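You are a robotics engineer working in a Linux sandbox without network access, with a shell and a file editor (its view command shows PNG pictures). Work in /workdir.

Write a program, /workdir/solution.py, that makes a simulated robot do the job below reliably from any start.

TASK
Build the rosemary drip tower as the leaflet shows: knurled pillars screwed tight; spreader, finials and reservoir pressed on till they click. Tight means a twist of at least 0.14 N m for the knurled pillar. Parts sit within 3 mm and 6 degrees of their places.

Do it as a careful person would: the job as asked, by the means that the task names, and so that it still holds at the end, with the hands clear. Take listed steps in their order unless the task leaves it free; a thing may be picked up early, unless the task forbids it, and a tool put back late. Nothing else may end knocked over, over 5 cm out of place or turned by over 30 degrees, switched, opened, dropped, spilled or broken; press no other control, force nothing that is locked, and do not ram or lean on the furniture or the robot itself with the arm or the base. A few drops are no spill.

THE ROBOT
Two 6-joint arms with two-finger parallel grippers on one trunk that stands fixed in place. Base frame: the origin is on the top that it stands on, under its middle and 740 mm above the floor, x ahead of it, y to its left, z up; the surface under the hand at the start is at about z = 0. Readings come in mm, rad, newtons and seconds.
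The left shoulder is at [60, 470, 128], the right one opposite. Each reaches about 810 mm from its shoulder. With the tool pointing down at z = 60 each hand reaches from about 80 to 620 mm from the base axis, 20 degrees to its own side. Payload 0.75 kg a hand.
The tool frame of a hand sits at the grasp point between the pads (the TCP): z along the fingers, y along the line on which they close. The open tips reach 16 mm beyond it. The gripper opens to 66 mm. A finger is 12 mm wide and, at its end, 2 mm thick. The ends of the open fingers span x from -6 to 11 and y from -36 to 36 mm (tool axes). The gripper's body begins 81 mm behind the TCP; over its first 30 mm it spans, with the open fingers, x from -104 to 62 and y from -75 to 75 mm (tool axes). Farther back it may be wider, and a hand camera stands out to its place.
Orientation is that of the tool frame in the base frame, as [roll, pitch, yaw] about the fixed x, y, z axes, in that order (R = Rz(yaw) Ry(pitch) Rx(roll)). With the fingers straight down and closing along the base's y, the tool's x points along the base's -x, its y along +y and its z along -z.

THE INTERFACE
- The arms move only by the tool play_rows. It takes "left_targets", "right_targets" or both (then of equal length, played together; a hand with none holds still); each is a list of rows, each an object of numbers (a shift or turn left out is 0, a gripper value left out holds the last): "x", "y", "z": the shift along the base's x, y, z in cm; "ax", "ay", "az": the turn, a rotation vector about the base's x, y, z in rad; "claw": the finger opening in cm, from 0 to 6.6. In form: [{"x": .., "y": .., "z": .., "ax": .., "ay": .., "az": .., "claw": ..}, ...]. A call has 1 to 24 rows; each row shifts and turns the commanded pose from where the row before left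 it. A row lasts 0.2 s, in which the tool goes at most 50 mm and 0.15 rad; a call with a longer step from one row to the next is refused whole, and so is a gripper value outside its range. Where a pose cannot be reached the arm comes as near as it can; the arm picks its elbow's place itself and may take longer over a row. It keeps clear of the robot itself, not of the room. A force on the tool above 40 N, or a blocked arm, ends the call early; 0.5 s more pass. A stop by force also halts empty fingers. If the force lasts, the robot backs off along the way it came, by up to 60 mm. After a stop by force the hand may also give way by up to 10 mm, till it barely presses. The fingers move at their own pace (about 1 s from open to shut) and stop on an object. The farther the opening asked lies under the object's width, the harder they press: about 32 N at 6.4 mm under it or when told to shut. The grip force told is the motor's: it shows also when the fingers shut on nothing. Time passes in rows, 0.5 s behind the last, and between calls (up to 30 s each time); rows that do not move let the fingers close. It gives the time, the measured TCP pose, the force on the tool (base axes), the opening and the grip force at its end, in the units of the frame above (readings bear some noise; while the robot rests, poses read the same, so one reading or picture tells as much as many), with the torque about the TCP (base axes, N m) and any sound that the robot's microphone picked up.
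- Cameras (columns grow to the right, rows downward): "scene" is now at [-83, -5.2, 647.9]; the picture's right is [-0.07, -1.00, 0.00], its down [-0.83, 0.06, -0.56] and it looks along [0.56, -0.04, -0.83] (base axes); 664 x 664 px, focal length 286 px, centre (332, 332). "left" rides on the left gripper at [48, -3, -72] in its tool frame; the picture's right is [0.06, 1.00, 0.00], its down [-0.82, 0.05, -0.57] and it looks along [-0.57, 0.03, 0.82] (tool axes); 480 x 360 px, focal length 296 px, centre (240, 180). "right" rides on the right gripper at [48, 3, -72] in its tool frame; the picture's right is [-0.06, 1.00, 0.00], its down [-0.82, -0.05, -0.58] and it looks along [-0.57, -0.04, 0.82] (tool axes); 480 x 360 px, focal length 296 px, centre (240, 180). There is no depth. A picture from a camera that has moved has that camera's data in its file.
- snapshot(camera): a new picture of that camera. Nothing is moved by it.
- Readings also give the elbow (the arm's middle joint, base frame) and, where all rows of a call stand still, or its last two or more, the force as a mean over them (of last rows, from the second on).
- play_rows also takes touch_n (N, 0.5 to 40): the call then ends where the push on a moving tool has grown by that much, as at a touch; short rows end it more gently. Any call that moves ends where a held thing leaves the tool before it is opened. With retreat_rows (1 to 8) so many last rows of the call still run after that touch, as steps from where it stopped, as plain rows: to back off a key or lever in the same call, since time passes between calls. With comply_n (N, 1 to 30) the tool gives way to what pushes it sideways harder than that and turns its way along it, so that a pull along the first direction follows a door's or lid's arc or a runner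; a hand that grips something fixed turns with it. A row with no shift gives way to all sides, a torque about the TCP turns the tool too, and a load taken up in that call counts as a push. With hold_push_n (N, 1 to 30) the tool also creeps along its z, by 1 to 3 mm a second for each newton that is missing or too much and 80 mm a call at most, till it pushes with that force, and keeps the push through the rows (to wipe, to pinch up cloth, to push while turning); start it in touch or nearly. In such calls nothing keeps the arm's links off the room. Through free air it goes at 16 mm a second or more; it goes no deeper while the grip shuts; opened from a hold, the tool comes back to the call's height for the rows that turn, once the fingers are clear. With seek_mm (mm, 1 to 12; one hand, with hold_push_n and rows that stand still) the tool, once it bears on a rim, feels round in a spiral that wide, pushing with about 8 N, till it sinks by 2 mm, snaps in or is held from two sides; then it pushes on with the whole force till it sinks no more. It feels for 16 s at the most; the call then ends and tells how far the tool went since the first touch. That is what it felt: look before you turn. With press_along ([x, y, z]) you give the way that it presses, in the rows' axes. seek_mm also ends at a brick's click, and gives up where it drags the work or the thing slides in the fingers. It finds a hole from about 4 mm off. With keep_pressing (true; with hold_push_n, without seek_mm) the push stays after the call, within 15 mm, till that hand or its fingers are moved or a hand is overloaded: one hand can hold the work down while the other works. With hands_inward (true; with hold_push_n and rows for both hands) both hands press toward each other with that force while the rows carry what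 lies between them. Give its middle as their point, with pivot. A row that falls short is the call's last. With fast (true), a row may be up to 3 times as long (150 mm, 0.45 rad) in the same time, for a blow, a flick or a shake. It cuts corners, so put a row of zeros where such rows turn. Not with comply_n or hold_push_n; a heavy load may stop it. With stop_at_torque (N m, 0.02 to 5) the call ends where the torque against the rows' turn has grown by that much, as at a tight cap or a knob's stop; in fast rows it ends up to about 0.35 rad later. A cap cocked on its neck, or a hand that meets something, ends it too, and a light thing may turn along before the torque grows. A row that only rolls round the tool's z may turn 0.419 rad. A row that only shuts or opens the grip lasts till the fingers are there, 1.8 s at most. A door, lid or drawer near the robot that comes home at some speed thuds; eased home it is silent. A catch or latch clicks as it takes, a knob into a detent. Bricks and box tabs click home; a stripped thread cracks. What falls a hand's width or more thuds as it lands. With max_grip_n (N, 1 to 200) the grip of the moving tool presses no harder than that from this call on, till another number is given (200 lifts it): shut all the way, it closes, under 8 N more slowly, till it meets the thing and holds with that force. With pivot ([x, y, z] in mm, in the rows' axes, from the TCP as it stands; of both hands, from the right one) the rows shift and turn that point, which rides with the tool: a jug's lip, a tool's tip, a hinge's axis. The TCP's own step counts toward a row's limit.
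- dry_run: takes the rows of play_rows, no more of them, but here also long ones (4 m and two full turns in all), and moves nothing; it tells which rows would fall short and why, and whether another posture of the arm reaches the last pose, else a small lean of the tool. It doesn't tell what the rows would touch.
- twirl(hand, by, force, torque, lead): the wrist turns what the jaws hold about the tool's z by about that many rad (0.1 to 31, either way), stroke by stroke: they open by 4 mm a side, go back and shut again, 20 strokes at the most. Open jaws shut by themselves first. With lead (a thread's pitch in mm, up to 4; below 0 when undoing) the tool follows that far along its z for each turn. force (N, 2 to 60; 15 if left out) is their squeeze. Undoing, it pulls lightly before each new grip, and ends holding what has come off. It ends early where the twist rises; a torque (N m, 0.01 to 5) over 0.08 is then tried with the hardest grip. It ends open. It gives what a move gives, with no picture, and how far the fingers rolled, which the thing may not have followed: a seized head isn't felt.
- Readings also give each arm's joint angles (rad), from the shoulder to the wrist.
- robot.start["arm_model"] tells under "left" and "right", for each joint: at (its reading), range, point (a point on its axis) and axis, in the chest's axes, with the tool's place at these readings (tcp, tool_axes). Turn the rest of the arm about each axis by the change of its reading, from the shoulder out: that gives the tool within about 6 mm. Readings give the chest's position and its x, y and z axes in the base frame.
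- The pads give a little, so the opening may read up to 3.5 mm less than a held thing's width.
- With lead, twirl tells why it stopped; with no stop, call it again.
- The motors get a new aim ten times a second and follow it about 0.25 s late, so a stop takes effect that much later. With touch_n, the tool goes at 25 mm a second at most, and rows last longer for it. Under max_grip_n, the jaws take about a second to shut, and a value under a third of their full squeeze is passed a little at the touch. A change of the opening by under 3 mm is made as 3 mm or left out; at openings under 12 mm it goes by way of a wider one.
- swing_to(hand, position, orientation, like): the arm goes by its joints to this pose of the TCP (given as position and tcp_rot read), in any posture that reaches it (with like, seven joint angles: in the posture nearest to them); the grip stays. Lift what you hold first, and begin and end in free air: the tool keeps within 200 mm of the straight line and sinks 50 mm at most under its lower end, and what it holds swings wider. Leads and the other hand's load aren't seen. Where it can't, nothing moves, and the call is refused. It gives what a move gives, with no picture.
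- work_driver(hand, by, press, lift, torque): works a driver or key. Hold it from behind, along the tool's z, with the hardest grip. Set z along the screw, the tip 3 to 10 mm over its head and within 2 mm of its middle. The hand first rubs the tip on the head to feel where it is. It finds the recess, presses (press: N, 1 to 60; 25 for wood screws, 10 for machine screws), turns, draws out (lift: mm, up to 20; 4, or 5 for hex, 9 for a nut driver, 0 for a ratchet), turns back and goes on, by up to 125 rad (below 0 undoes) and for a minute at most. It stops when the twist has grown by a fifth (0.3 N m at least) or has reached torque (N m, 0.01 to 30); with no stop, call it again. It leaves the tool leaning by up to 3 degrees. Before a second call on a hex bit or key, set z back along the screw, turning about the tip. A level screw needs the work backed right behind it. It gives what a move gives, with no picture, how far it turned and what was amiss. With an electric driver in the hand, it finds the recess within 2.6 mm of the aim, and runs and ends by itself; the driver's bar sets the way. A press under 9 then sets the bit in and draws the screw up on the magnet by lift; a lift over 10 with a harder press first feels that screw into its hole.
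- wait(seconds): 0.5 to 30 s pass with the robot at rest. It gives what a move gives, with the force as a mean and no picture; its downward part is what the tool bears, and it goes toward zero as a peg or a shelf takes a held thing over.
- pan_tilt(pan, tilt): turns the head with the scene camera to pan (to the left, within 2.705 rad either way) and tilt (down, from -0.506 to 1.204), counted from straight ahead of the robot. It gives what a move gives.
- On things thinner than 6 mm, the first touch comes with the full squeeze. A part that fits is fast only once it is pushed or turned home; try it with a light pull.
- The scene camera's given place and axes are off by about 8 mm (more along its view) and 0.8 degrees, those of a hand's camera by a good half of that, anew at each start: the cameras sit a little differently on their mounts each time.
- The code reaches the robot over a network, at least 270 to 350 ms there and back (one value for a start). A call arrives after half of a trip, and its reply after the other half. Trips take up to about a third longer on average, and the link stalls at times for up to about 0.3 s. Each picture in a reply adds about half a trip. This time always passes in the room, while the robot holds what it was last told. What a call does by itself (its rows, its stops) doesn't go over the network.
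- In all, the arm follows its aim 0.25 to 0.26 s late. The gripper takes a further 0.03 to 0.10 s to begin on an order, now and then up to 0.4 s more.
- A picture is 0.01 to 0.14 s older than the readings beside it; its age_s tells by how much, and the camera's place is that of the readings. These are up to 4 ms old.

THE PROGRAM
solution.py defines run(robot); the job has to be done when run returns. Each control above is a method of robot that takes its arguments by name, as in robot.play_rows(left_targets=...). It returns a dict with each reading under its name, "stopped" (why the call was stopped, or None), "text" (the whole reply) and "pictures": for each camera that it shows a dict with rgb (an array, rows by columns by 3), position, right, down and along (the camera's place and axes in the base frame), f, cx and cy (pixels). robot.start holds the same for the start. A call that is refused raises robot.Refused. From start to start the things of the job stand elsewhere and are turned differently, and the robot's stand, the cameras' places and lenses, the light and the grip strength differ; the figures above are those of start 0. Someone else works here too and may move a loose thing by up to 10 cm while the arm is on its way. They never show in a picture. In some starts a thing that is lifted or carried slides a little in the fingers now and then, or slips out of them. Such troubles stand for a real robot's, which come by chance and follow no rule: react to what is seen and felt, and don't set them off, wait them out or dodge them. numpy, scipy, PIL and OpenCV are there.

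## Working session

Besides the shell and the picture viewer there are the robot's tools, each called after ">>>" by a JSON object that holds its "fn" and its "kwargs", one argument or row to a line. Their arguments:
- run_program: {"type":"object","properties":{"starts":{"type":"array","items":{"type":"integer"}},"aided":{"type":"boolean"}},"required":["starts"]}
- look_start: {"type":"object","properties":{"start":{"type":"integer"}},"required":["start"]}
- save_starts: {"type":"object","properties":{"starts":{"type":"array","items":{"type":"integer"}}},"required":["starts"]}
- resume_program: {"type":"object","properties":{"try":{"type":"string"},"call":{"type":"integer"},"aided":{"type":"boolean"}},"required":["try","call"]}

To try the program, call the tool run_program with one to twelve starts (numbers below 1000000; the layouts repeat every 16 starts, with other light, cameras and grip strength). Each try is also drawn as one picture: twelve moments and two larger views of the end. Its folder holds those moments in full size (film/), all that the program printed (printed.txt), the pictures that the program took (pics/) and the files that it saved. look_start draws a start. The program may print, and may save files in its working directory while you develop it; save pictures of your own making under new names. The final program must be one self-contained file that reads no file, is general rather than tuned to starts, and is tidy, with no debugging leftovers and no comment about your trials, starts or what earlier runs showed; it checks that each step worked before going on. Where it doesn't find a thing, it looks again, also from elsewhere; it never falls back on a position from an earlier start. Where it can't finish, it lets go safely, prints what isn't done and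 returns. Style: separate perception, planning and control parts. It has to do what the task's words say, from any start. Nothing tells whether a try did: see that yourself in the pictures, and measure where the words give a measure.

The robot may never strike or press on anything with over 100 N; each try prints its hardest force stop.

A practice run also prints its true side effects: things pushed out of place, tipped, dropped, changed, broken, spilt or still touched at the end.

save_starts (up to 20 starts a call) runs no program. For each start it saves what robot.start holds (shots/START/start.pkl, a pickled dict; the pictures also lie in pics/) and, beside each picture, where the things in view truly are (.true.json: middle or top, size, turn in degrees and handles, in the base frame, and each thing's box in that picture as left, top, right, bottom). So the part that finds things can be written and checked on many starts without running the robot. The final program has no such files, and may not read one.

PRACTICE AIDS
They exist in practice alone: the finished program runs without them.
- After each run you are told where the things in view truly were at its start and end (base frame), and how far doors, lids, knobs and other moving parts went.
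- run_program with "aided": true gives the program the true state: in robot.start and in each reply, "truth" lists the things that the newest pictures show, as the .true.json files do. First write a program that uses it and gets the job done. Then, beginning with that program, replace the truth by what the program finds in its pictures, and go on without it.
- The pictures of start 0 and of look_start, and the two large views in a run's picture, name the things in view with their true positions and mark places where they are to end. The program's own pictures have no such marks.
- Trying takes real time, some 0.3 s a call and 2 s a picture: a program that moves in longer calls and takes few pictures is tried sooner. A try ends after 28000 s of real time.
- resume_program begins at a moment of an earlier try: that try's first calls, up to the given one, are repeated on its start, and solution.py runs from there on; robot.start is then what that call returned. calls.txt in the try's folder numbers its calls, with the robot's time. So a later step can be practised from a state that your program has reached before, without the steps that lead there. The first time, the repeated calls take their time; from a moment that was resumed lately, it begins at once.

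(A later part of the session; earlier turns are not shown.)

View /tmp/m.jpg

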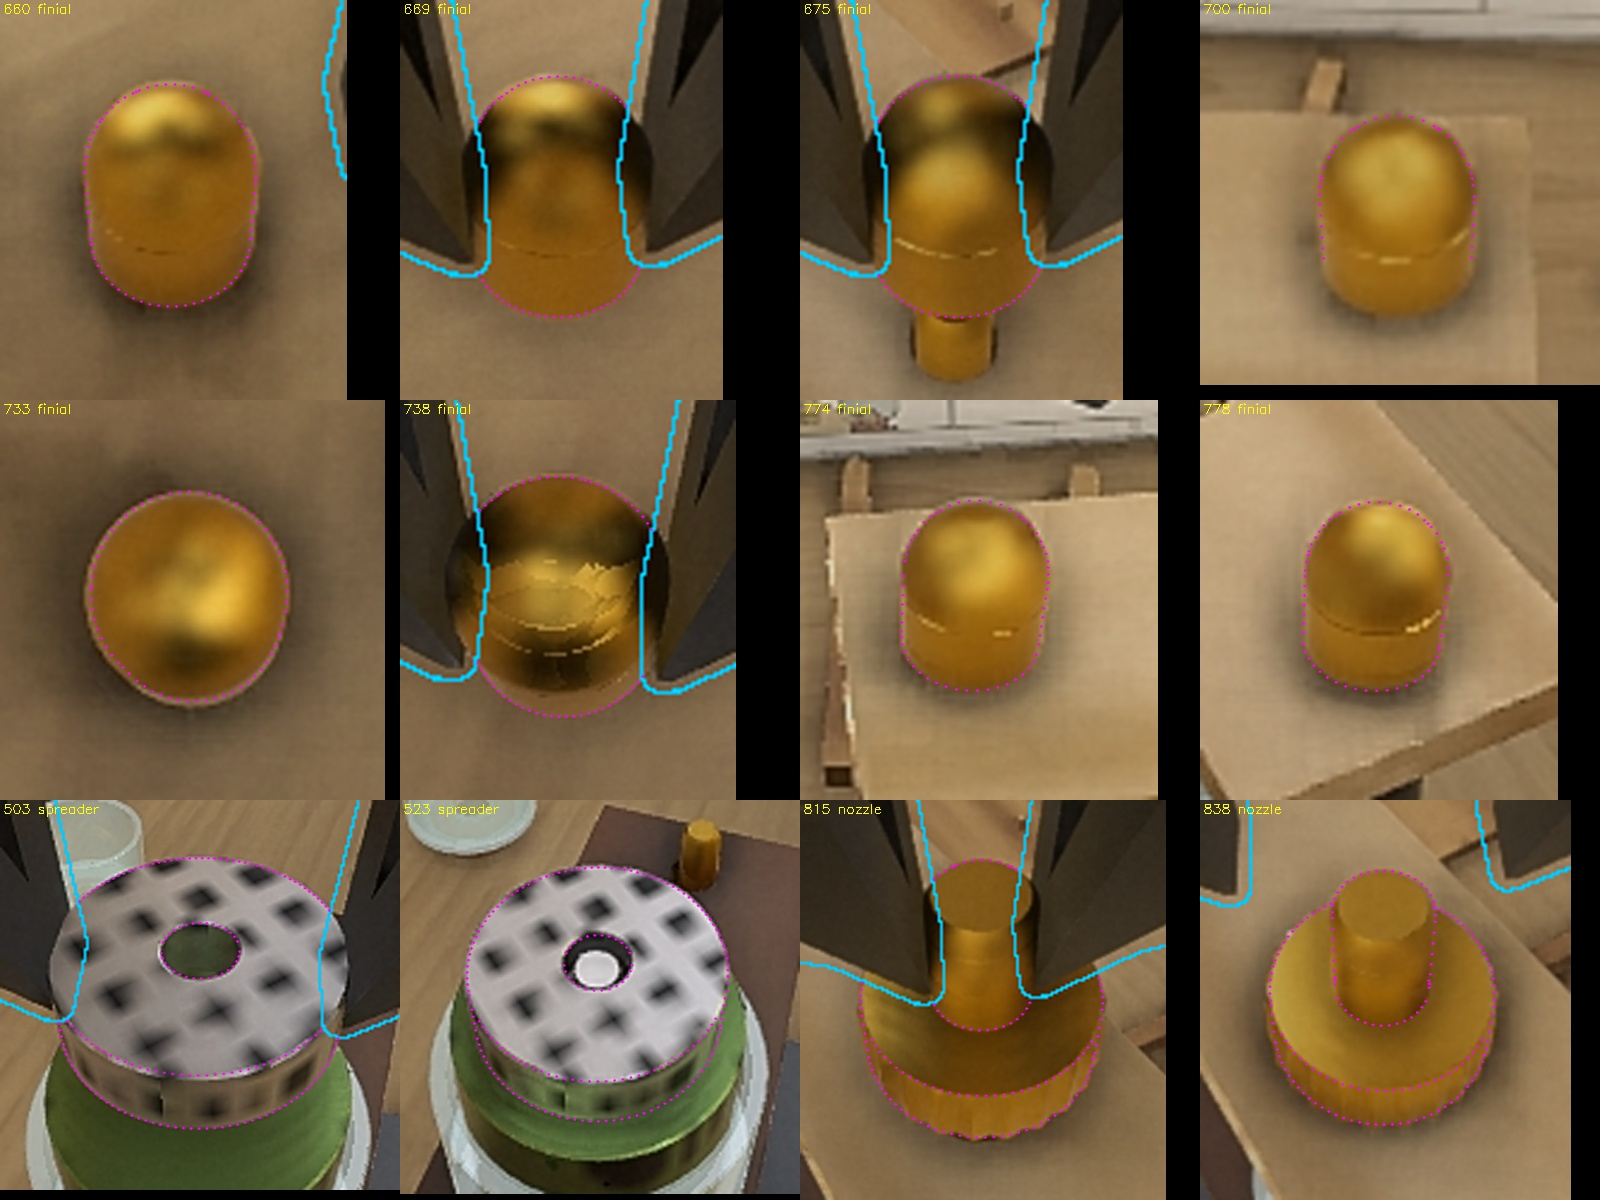

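```bash
cd /workdir && ls && wc -l src/*.py dev/*.py && cat mk && cat dev/tail.py
```

```text
dev
mk
pics
runs
shots
solution.py
src
start0
   256 src/a_geometry.py
   133 src/b_kit.py
    74 src/c_arm.py
   227 src/d_picture.py
   200 src/e_world.py
   165 src/f_find.py
   190 src/g_sight.py
   343 src/h_plan.py
   163 src/i_control.py
   376 src/j_job.py
    22 dev/a1.py
     9 dev/a10.py
    17 dev/a11.py
    13 dev/a12.py
    15 dev/a2.py
    15 dev/a3.py
    38 dev/a4.py
    12 dev/a5.py
    18 dev/a6.py
     6 dev/a7.py
    49 dev/a8.py
    11 dev/a9.py
    42 dev/b1.py
    24 dev/b2.py
    15 dev/b3.py
    23 dev/b4.py
    15 dev/b5.py
    16 dev/b6.py
    57 dev/b7.py
     9 dev/b8.py
    23 dev/b9.py
    46 dev/b_kit_old.py
    82 dev/base.py
    18 dev/c1.py
    13 dev/c2.py
    17 dev/c3.py
    17 dev/c4.py
    11 dev/c5.py
    20 dev/c6.py
    26 dev/c7.py
    11 dev/c8.py
    18 dev/c9.py
    65 dev/c_arm_old.py
     3 dev/cal0.py
    62 dev/ctl0.py
    35 dev/e1.py
    33 dev/e2.py
    35 dev/e3.py
    15 dev/e4.py
    17 dev/e5.py
    17 dev/e6.py
    31 dev/e7.py
    10 dev/e8.py
     7 dev/ed.py
    17 dev/kin.py
    43 dev/lib.py
    14 dev/lm.py
    15 dev/mont.py
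   100 dev/off.py
    29 dev/p1.py
    67 dev/tail.py
    13 dev/v.py
  3483 total
#!/bin/bash
# mk [resume-checkpoint] [stop-kind] : dev build
cd /workdir; { echo "import os; os.environ['OPENBLAS_NUM_THREADS']='1'"; cat src/*.py; echo "RESUME='${1:+/workdir/runs/$1.pkl}'; STOP='$2'; KEEP=${KEEP:-1}"; cat dev/tail.py; } > solution.py; python3 -c "import ast;ast.parse(open('solution.py').read())"

# ---- dev harness ----
import pickle, time, os, traceback, copy, types
np.set_printoptions(precision=1,suppress=True,linewidth=190)
NAMES={'tower base':'base','drip saucer':'saucer','herb chamber':'chamber','stem filter':'filter','rosemary basket':'basket','drip nozzle':'nozzle','sealing ring':'ring','reservoir lid':'lid','vent stopper':'stopper','spreader disc':'spreader'}
LOG=[]; LOOKS=[]
_print=print; OUT=open('out.txt','w')
def print(*a,**k): _print(*a,file=OUT,flush=True)
say=print
class Spy:
    def __init__(s,r): s.r=r; s.start=r.start; s.Refused=r.Refused; s.n=0
    def __getattr__(s,name):
        def call(**kw):
            o=getattr(s.r,name)(**kw); s.n+=1; s.last=o
            LOG.append((s.n,name,kw,{k:v for k,v in o.items() if k not in('pictures','text') and not k.startswith(('chest','head')) and (k!='truth' or name=='snapshot')}))
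            ex=[(k,v) for k,v in o.items() if v is not None and not k.startswith(('left_','right_','chest','head','clock','text','pictures','truth','left joints','right joints','arm_model','stopped in','taken','stops so'))]
            if ex: print('   !',s.n,str(ex)[:260],flush=True)
            return o
        return call
class Pk(pickle.Pickler):
    def persistent_id(s,o):
        if isinstance(o,Spy): return ('robot',)
        if isinstance(o,Shape): return ('shape',[k for k in SHAPES if SHAPES[k] is o][0])
        if isinstance(o,type) and globals().get(o.__name__) is o and o.__module__==Spy.__module__: return ('class',o.__name__)
class Un(pickle.Unpickler):
    def persistent_load(s,p): return s.robot if p[0]=='robot' else SHAPES[p[1]] if p[0]=='shape' else globals()[p[1]]
import io
def frozen(o):
    f=io.BytesIO(); Pk(f).dump(o); return f.getvalue()
_look,_track,_take=Sight.study,Sight.track,Sight.take
def take(s,camera):
    s.seen=[]; global BEFORE; BEFORE=frozen(s) if KEEP else None; p=_take(s,camera); p.n=s.robot.n; return p
def track(s,picture,body,*a,**k):
    m=_track(s,picture,body,*a,**k); s.seen.append((s.world.bodies.index(body),m and (m.support,m.share,m.count))); return m
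def look(s,pic,focus,*a,**k):
    before=BEFORE; n=s.robot.n; side=pic.holder.side
    r=_look(s,pic,focus,*a,**k); W=s.world; h=W.hands[side]; truth=s.robot.last.get('truth')
    LOOKS.append(dict(n=n,side=side,focus=W.bodies.index(focus),cam=h.pose@h.mount,mount=h.mount,tool=h.pose,opening=h.opening,wood=s.wood[side],bodies=[(b.kind,b.pose,b.lost) for b in W.bodies],seen=s.seen,truth=truth))
    if KEEP: os.makedirs('looks',exist_ok=True); open(f'looks/{n}.pkl','wb').write(before)
    m=dict(s.seen).get(W.bodies.index(focus)); txt=''
    e0=[W.all_of('base')[0].middle-t['centre'] for t in truth or [] if t['name']=='tower base']; s.e0=e0[0] if e0 else getattr(s,'e0',0)
    for b in [focus]:
        T=[t for t in truth or [] if NAMES.get(t['name'],t['name'])==b.kind]
        if T:
            t=min(T,key=lambda t:np.linalg.norm(b.middle-t['centre']))
            if np.linalg.norm(b.middle-t['centre'])<60 or len(W.all_of(b.kind))==1: txt+=f"err {b.middle-t['centre']-s.e0} tilt {tilt_of(b.pose)/DEG:.0f}/{t['tilt']} z {t['foot_top_z'][0]}"
    print('    look',n,'%.2f/%.2f'%m[:2] if m else None,txt,' '.join('%s%d'%(W.bodies[i].kind[:3],100*m[0]) for i,m in s.seen[:-1] if m),flush=True)
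    return r
Sight.study,Sight.track,Sight.take=look,track,take
_fit=Job.fit
def fit(s,step,number):
    if len(s.tower.get(step.kind,[]))>number: return
    if STOP and step.kind==STOP: raise SystemExit
    open(f'ck{s.robot.n}.pkl','wb').write(frozen(s)); print(f'== {step.kind} {number} call {s.robot.n} cpu {time.process_time():.0f}',flush=True)
    return _fit(s,step,number)
Job.fit=fit
def run(robot):
    cv2.setNumThreads(1); spy=Spy(robot); LOG.append((0,'start',{},{k:v for k,v in robot.start.items() if k!='pictures'}))
    try:
        if RESUME:
            u=Un(open(RESUME,'rb')); u.robot=spy; job=u.load(); spy.n=int(RESUME.split('ck')[-1][:-4])
            job.at_work=Fitter(job.arms['left'],job.sight)
        else: job=Job(spy)
        job.build()
    except SystemExit: pass
    except BaseException: print(traceback.format_exc()); _print(traceback.format_exc()[-300:])
    pickle.dump((LOG,LOOKS),open('log.pkl','wb')); _print('cpu',round(time.process_time()),'calls',spy.n)
```

```bash
cd /workdir && cat src/a_geometry.py src/b_kit.py
```

```text
"""Builds the rosemary drip tower.

Parts of this file: geometry, the kit's shapes, perception, planning, control, the job.
Lengths are in mm, angles in rad, and poses are 4 x 4 matrices in the base frame.
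"""
import functools
import itertools
from dataclasses import dataclass

import cv2
import numpy as np
from scipy import ndimage

# ======================================================================================
# Geometry
# ======================================================================================

UP = np.array([0.0, 0.0, 1.0])
DEG = np.pi / 180


def unit(v):
    return v / np.maximum(np.linalg.norm(v, axis=-1, keepdims=True), 1e-9)


def cross(a, b):
    return a[..., [1, 2, 0]] * b[..., [2, 0, 1]] - a[..., [2, 0, 1]] * b[..., [1, 2, 0]]


def wrap(angle):
    return (angle + np.pi) % (2 * np.pi) - np.pi


def rotation(vector):
    return cv2.Rodrigues(np.array(vector, float))[0]


def rotation_vector(R):
    skew = np.array([R[2, 1] - R[1, 2], R[0, 2] - R[2, 0], R[1, 0] - R[0, 1]]) / 2
    sine, cosine = np.linalg.norm(skew), (np.trace(R) - 1) / 2
    if cosine < -0.99:
        return cv2.Rodrigues(np.array(R))[0].ravel()
    return skew if sine < 1e-9 else skew * np.arctan2(sine, cosine) / sine


def rot_x(a):
    return rotation([a, 0, 0])


def rot_y(a):
    return rotation([0, a, 0])


def rot_z(a):
    return rotation([0, 0, a])


def turn_between(a, b):
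    """The smallest rotation that takes the unit vector a to b."""
    axis = cross(a, b)
    return rotation(unit(axis) * np.arctan2(np.linalg.norm(axis), a @ b))


def pose(position=(0, 0, 0), R=None):
    T = np.eye(4)
    T[:3, 3] = position
    if R is not None:
        T[:3, :3] = R
    return T


def inverse(T):
    return pose(-T[:3, :3].T @ T[:3, 3], T[:3, :3].T)


def apply(T, points):
    return np.asarray(points, float) @ T[:3, :3].T + T[:3, 3]


def shifted(T, shift):
    return pose(T[:3, 3] + shift, T[:3, :3])


def raised(T, height):
    return shifted(T, UP * height)


def nudged(T, step):
    """T shifted by step[:3] and turned about its own origin by step[3:], in the parent's axes."""
    return pose(T[:3, 3] + step[:3], rotation(step[3:]) @ T[:3, :3])


def difference(A, B):
    """The step that nudges B to A."""
    return np.r_[A[:3, 3] - B[:3, 3], rotation_vector(A[:3, :3] @ B[:3, :3].T)]


def tilt_of(T):
    return np.arccos(np.clip(T[2, 2], -1, 1))


def upright(T):
    return pose(T[:3, 3], turn_between(T[:3, 2], UP) @ T[:3, :3])


def heading_of(v):
    return np.arctan2(v[1], v[0])


def flat_distance(a, b):
    return np.hypot(a[0] - b[0], a[1] - b[1])


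class Lathe:
    """A solid of revolution about an upright axis.

    Its outline is a closed list of (radius, height) that runs outward along the bottom first.
    """

    CELL = 0.25

    def __init__(self, paint, outline, at=(0, 0), unseen=()):
        self.paint = paint
        self.at = np.array([*at, 0.0])
        self.outline = np.array(outline, float)
        along = unit(np.roll(self.outline, -1, 0) - self.outline)
        self.normals = np.c_[along[:, 1], -along[:, 0]]
        self.rims = [i for i, (r, _) in enumerate(outline) if r > 0 and i not in unseen]
        radius, heights = self.outline[:, 0].max(), self.outline[:, 1]
        self.low = self.at + [-radius, -radius, heights.min()]
        self.high = self.at + [radius, radius, heights.max()]
        self.floor = heights.min() - 2
        self.corners = self.at + [(r * np.cos(a), r * np.sin(a), z) for r, z in outline for a in np.arange(16) * np.pi / 8]

    def field(self):
        """The signed distance from the outline on a grid of radius and height."""
        grid = np.meshgrid(np.arange(0, self.high[0] - self.at[0] + 2, self.CELL),
                           np.arange(self.floor, self.high[2] + 2, self.CELL), indexing="ij")
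        cells = np.stack(grid, -1) + 1e-4
        nearest, inside = np.full(grid[0].shape, np.inf), np.zeros(grid[0].shape, bool)
        for a, b in zip(self.outline, np.roll(self.outline, -1, 0)):
            if a[0] or b[0]:
                share = np.clip((cells - a) @ (b - a) / ((b - a) @ (b - a)), 0, 1)
                nearest = np.minimum(nearest, np.linalg.norm(cells - a - share[..., None] * (b - a), axis=-1))
            if a[1] != b[1]:
                share = (cells[..., 1] - a[1]) / (b[1] - a[1])
                inside ^= (share > 0) & (share < 1) & (a[0] + share * (b[0] - a[0]) > cells[..., 0])
        return np.where(inside, -nearest, nearest)

    def distance(self, points):
        r = np.hypot(points[..., 0] - self.at[0], points[..., 1] - self.at[1]) / self.CELL
        z = (points[..., 2] - self.floor) / self.CELL
        i, j = np.minimum(r, self.field.shape[0] - 1), np.clip(z, 0, self.field.shape[1] - 1)
        near = self.field[(i + 0.5).astype(int), (j + 0.5).astype(int)]
        beyond = np.hypot(r - i, z - j) * self.CELL
        return np.where(beyond > 0, np.hypot(near - 1.5, beyond) + 1.5, near)

    def edges(self, eye, spacing):
        """Rows of point, tangent and outward normal (zero on a crease) of the edges that face the eye."""
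        eye = eye - self.at
        found = []
        for i in self.rims:
            r, z = self.outline[i]
            angles = np.linspace(0, 2 * np.pi, max(12, int(2 * np.pi * r / spacing)), endpoint=False)
            radial = np.c_[np.cos(angles), np.sin(angles), 0 * angles]
            points = radial * r + UP * z
            faces = [radial * n[0] + UP * n[1] for n in self.normals[[i - 1, i]]]
            found.append(edge_rows(points, cross(UP, radial), *faces, eye))
        for a, b, n in zip(self.outline, np.roll(self.outline, -1, 0), self.normals):
            if n[0] < 0.2:
                continue
            cosine = (n[0] * a[0] + n[1] * (a[1] - eye[2])) / (n[0] * np.hypot(*eye[:2]) + 1e-9)
            if abs(cosine) > 0.95:
                continue
            count = int(np.linalg.norm(b - a) / spacing * np.hypot(*unit(eye)[:2])) + 1
            line = a + np.outer((np.arange(count) + 0.5) / count, b - a)
            for angle in heading_of(eye) + np.arccos(cosine) * np.array([-1, 1]):
                plane = np.array([[np.cos(angle), np.sin(angle), 0], UP])
                found.append(np.c_[line @ plane, np.tile(np.r_[unit(b - a) @ plane, n @ plane], (count, 1))])
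        found = np.vstack(found)
        found[:, :3] += self.at
        return found


class Slab:
    """A box with round holes (x, y, radius) through it."""

    def __init__(self, paint, low, high, holes=()):
        self.paint, self.holes = paint, holes
        self.low, self.high = np.array(low, float), np.array(high, float)
        self.corners = np.array(list(itertools.product(*zip(self.low, self.high))))

    def distance(self, points):
        beyond = np.maximum(self.low - points, points - self.high)
        result = np.linalg.norm(np.maximum(beyond, 0), axis=-1) + np.minimum(beyond.max(-1), 0)
        for x, y, radius in self.holes:
            result = np.maximum(result, radius - np.hypot(points[..., 0] - x, points[..., 1] - y))
        return result

    def edges(self, eye, spacing):
        middle, half, axes = (self.low + self.high) / 2, (self.high - self.low) / 2, np.eye(3)
        found = []
        for k, a, b in itertools.product(range(3), (-1, 1), (-1, 1)):
            count = int(half[k] / spacing) + 1
            steps = (2 * np.arange(count) + 1) / count - 1
            faces = [np.tile(n, (count, 1)) for n in (a * axes[k - 1], b * axes[k - 2])]
            points = middle + half * (np.outer(steps, axes[k]) + sum(faces))
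            found.append(edge_rows(points, np.tile(axes[k], (count, 1)), *faces, eye))
        for x, y, radius in self.holes:
            angles = np.linspace(0, 2 * np.pi, max(20, int(2 * np.pi * radius / spacing)), endpoint=False)
            radial = np.c_[np.cos(angles), np.sin(angles), 0 * angles]
            found.append(np.c_[radial * radius + [x, y, self.high[2]], cross(UP, radial), 0 * radial])
        return np.vstack(found)


def edge_rows(points, tangents, face_a, face_b, eye):
    """Keeps those points of an edge between two faces that show as an outline or as a sharp crease."""
    sight = unit(eye - points)
    facing_a, facing_b = (face_a * sight).sum(1), (face_b * sight).sum(1)
    outline = (facing_a > 0) != (facing_b > 0)
    crease = (np.minimum(facing_a, facing_b) > 0.15) & ((face_a * face_b).sum(1) < 0.5)
    return np.c_[points, tangents, (face_a + face_b) * outline[:, None]][outline | crease]


class Shape:
    """A rigid set of solids."""

    def __init__(self, *solids):
        self.solids = solids
        self.low = np.min([s.low for s in solids], 0)
        self.high = np.max([s.high for s in solids], 0)
        self.middle = (self.low + self.high) / 2
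        self.height, self.radius = self.high[2], self.high[0]
        self.reach = np.linalg.norm(self.high - self.middle)
        self.round = all(isinstance(s, Lathe) for s in solids)

    def distance(self, points):
        return np.min([s.distance(points) for s in self.solids], 0)

    def hides(self, points, eye, margin):
        """Tells for each point whether the shape, grown by the margin, lies between it and the eye."""
        hidden = np.zeros(len(points), bool)
        length = np.linalg.norm(eye - points, axis=1)
        rays = (eye - points) / length[:, None] + 1e-9
        for solid in self.solids:
            a, b = (solid.low - margin - points) / rays, (solid.high + margin - points) / rays
            enter = np.maximum(np.minimum(a, b).max(1), 0.3)
            leave = np.minimum(np.maximum(a, b).min(1), length)
            hit = np.flatnonzero((leave > enter) & ~hidden)
            if len(hit):
                steps = np.linspace(enter[hit], leave[hit], 36).T[..., None]
                hidden[hit] = solid.distance(points[hit, None] + steps * rays[hit, None]).min(1) < margin
        return hidden


# ======================================================================================
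# The kit: its shapes and colours
# ======================================================================================


def rod(paint, radius, bottom, top, bevel=0.0, at=(0, 0)):
    end = [(radius, top - bevel), (radius - bevel, top)] if bevel else [(radius, top)]
    return Lathe(paint, [(0, bottom), (radius, bottom), *end, (0, top)], at)


def tube(paint, inner, outer, bottom, top):
    return Lathe(paint, [(inner, bottom), (outer, bottom), (outer, top), (inner, top)], unseen=[0])


def cup(paint, inner, outer, floor, top):
    return Lathe(paint, [(0, 0), (outer, 0), (outer, top), (inner, top), (inner, floor), (0, floor)], unseen=[4])


def turned(paint, *outline, unseen=()):
    return Shape(Lathe(paint, outline, unseen=unseen))


def shelf(paint, hole):
    return Shape(Slab(paint, (-84.9, -27.9, 0), (84.9, 27.9, 8), [(0, 0, hole), (-SPAN, 0, 5.1), (SPAN, 0, 5.1)]))


SPAN = 68.0
PEGS = list(itertools.product((-75, 0, 75), (-70, 0, 70)))
DOME = [(9.35 * np.cos(a), 12.4 + 9.3 * np.sin(a)) for a in np.arange(6) * 15 * DEG]
SHAPES = {
    "base": Shape(Slab("slate", (-94.3, -54.4, 0.5), (94.3, 54.4, 19.4)), tube("brass", 30.3, 33.8, 20, 24.5),
                  *[rod("steel", 3.8, 20, 33.5, 1.5, (x, 0)) for x in (-SPAN, SPAN)]),
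    "saucer": Shape(cup("green", 25.6, 28.9, 4, 13.4)),
    "beaker": Shape(cup("glass", 21.7, 24.6, 3, 52)),
    "knurled pillar": turned("brass", (0, 0), (10.2, 0), (10.2, 15), (6.8, 15), (6.8, 61.6), (12, 61.6), (12, 87.5),
                             (11, 88.5), (4.3, 88.5), (4.3, 109), (3, 110.3), (0, 110.3)),
    "dark shelf": shelf("walnut", 20.7),
    "chamber": turned("glass", (0, 0), (17, 10.4), (20, 10.4), (20, 32.6), (26.1, 32.6), (26.1, 62.4), (22.8, 62.4),
                      (22.8, 35), (17, 35), (17, 13), (0, 13), unseen=[1, 3, 7, 8, 9]),
    "filter": turned("steel", (0, 0), (15.8, 0), (15.8, 5), (4, 5), (4, 68), (2.3, 69.8), (0, 69.8), unseen=[3]),
    "basket": Shape(tube("leaf", 5, 21.4, 0, 37.3)),
    "spreader": Shape(tube("mesh", 4.7, 17.9, 0, 10)),
    "plain pillar": Shape(rod("black", 8.9, 0, 82), rod("brass", 4.3, 82, 100, 1.2)),
    "pale shelf": shelf("maple", 8.6),
    "finial": turned("brass", (0, 0), (9.35, 0), *DOME, (0, 21.7)),
    "nozzle": turned("brass", (0, 0), (2, 0), (7.4, 8), (7.4, 18), (17.3, 18), (17.3, 28), (7.3, 28), (7.3, 45.8),
                     (5.7, 47.4), (0, 47.4)),
    "ring": Shape(tube("red", 8.05, 15.95, 0, 8)),
    "reservoir": Shape(Lathe("glass", [(7.5, 12.5), (28, 12.5), (28, 55), (25.1, 55), (25.1, 15.5), (7.5, 15.5)],
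                             unseen=[0, 4, 5]), tube("brass", 7.5, 18.3, 0, 12.5)),
    "lid": turned("walnut", (5.65, 0), (24, 0), (24, 7), (28, 7), (28, 15.3), (5.65, 15.3), unseen=[0, 1]),
    "stopper": turned("blue", (0, 0), (4.8, 0), (4.8, 12), (8.9, 12), (8.9, 23.8), (7.2, 25.5), (0, 25.5)),
    "board": Shape(Slab("beech", (-100, -100, 0), (105, 100, 8)), *[rod("beech", 3.5, 8, 17, at=at) for at in PEGS]),
    "rack": Shape(Slab("beech", (-115, -30, 0), (85, 30, 40), [(-77, 0, 21), (0, 0, 8.5), (60, 0, 5.5)])),
    "rails": Shape(*[Slab("beech", (x - 5, -40, 0), (x + 5, 116, 12)) for x in (-45, 45)]),
    "leaflet": Shape(Slab("paper", (0, -210, 0), (2, 210, 298))),
    "pole": Shape(rod("grey", 56, 0, 78), rod("grey", 36, 78, 230)),
    "arm stand": Shape(rod("grey", 106, 0, 20), rod("grey", 75, 20, 150), Slab("grey", (-200, -55, 0), (0, 55, 85))),
    "head": Shape(rod("grey", 1, -2, -1)),
}

# The height at which a part stands in its holder before the job.
HOLDER_HEIGHTS = {"knurled pillar": 8, "plain pillar": 8, "dark shelf": 12, "pale shelf": 12, "nozzle": 22, "stopper": 28}
HOLDERS = {"board", "rack", "rails"}


@dataclass(frozen=True)
class Step:
    """A part goes on its host with its foot at a height above the host's.

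    The two fit closely over the last depth of the way, and loosely over the lead-in before that.
    """
    kind: str
    host: str
    height: float
    depth: float
    lead_in: float = 0.0
    count: int = 1
    fit: str = "loose"


STEPS = (
    Step("saucer", "base", 20, 4.5),
    Step("beaker", "saucer", 4.8, 8.6),
    Step("knurled pillar", "base", 24, 9.5, count=2, fit="screw"),
    Step("dark shelf", "knurled pillar", 88.3, 22),
    Step("chamber", "dark shelf", -24.4, 22, lead_in=11),
    Step("filter", "chamber", 13.3, 23, lead_in=27),
    Step("basket", "filter", 23, 47),
    Step("spreader", "filter", 60, 10, fit="click"),
    Step("plain pillar", "knurled pillar", 96.3, 14, count=2),
    Step("pale shelf", "plain pillar", 82, 18),
    Step("finial", "plain pillar", 90, 10, count=2, fit="click"),
    Step("nozzle", "pale shelf", -10, 12, lead_in=6),
    Step("ring", "nozzle", 28, 19.5),
    Step("reservoir", "nozzle", 36, 11.5, fit="click"),
    Step("lid", "reservoir", 48, 7),
    Step("stopper", "lid", 3.3, 12),
)
BASE_TOP, THREAD_PITCH = 20.0, 1.3

# Where a part can be held: its width there, the place along it, and the height that the fingertips reach down to.
SHELF_HOLDS = [(55.8, x, -3) for x in (0, -27, 27, -62, 62)]
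HOLDS = {"saucer": [(57.8, 0, 6.5)], "beaker": [(49.2, 0, 30)], "knurled pillar": [(24, 0, 66)],
         "dark shelf": SHELF_HOLDS, "chamber": [(52.2, 0, 40)], "filter": [(8, 0, 52)], "basket": [(42.8, 0, 29.5)],
         "spreader": [(35.8, 0, 2.8)], "plain pillar": [(17.8, 0, 55), (17.8, 0, 32)], "pale shelf": SHELF_HOLDS,
         "finial": [(18.7, 0, 3)], "nozzle": [(14.6, 0, 31)], "ring": [(31.9, 0, 2)], "reservoir": [(56, 0, 28)],
         "lid": [(56, 0, 8.8)], "stopper": [(17.8, 0, 14.5)]}
# Where a part can be pressed from above: the fingers' opening, and the height at which their tips come to rest.
PRESSES = {"spreader": (18, 10), "finial": (8, 20.8), "reservoir": (38, 47)}

# Ranges of hue (degrees), saturation and brightness (percent) in a picture balanced on the table's wood.
WOOD = np.array([146.0, 120, 85])
ANY_HUE = (-60, 300)
PAINTS = {
    "slate": [(ANY_HUE, (0, 18), (16, 42))],
    "brass": [((32, 46), (72, 100), (25, 100)), ((40, 48), (60, 100), (60, 100)), ((44, 60), (35, 100), (82, 100))],
    "steel": [(ANY_HUE, (0, 26), (50, 100))],
    "mesh": [(ANY_HUE, (0, 26), (0, 100))],
    "green": [((125, 160), (30, 100), (5, 58)), ((85, 160), (28, 100), (5, 26))],
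    "glass": [((50, 200), (3, 22), (57, 100))],
    "walnut": [((8, 24), (22, 55), (22, 42)), ((15, 28), (42, 70), (12, 26))],
    "maple": [((35, 43), (28, 48), (70, 95)), ((36, 41), (45, 56), (45, 75))],
    "leaf": [((68, 100), (36, 80), (22, 85)), ((48, 75), (42, 80), (12, 36))],
    "black": [(ANY_HUE, (0, 65), (0, 23))],
    "red": [((-6, 9), (60, 100), (22, 90))],
    "blue": [((210, 228), (40, 85), (15, 80))],
    "grey": [(ANY_HUE, (0, 30), (0, 80))],
    "paper": [(ANY_HUE, (0, 20), (55, 100))],
    "beech": [((25, 35), (42, 70), (28, 72))],
}
```

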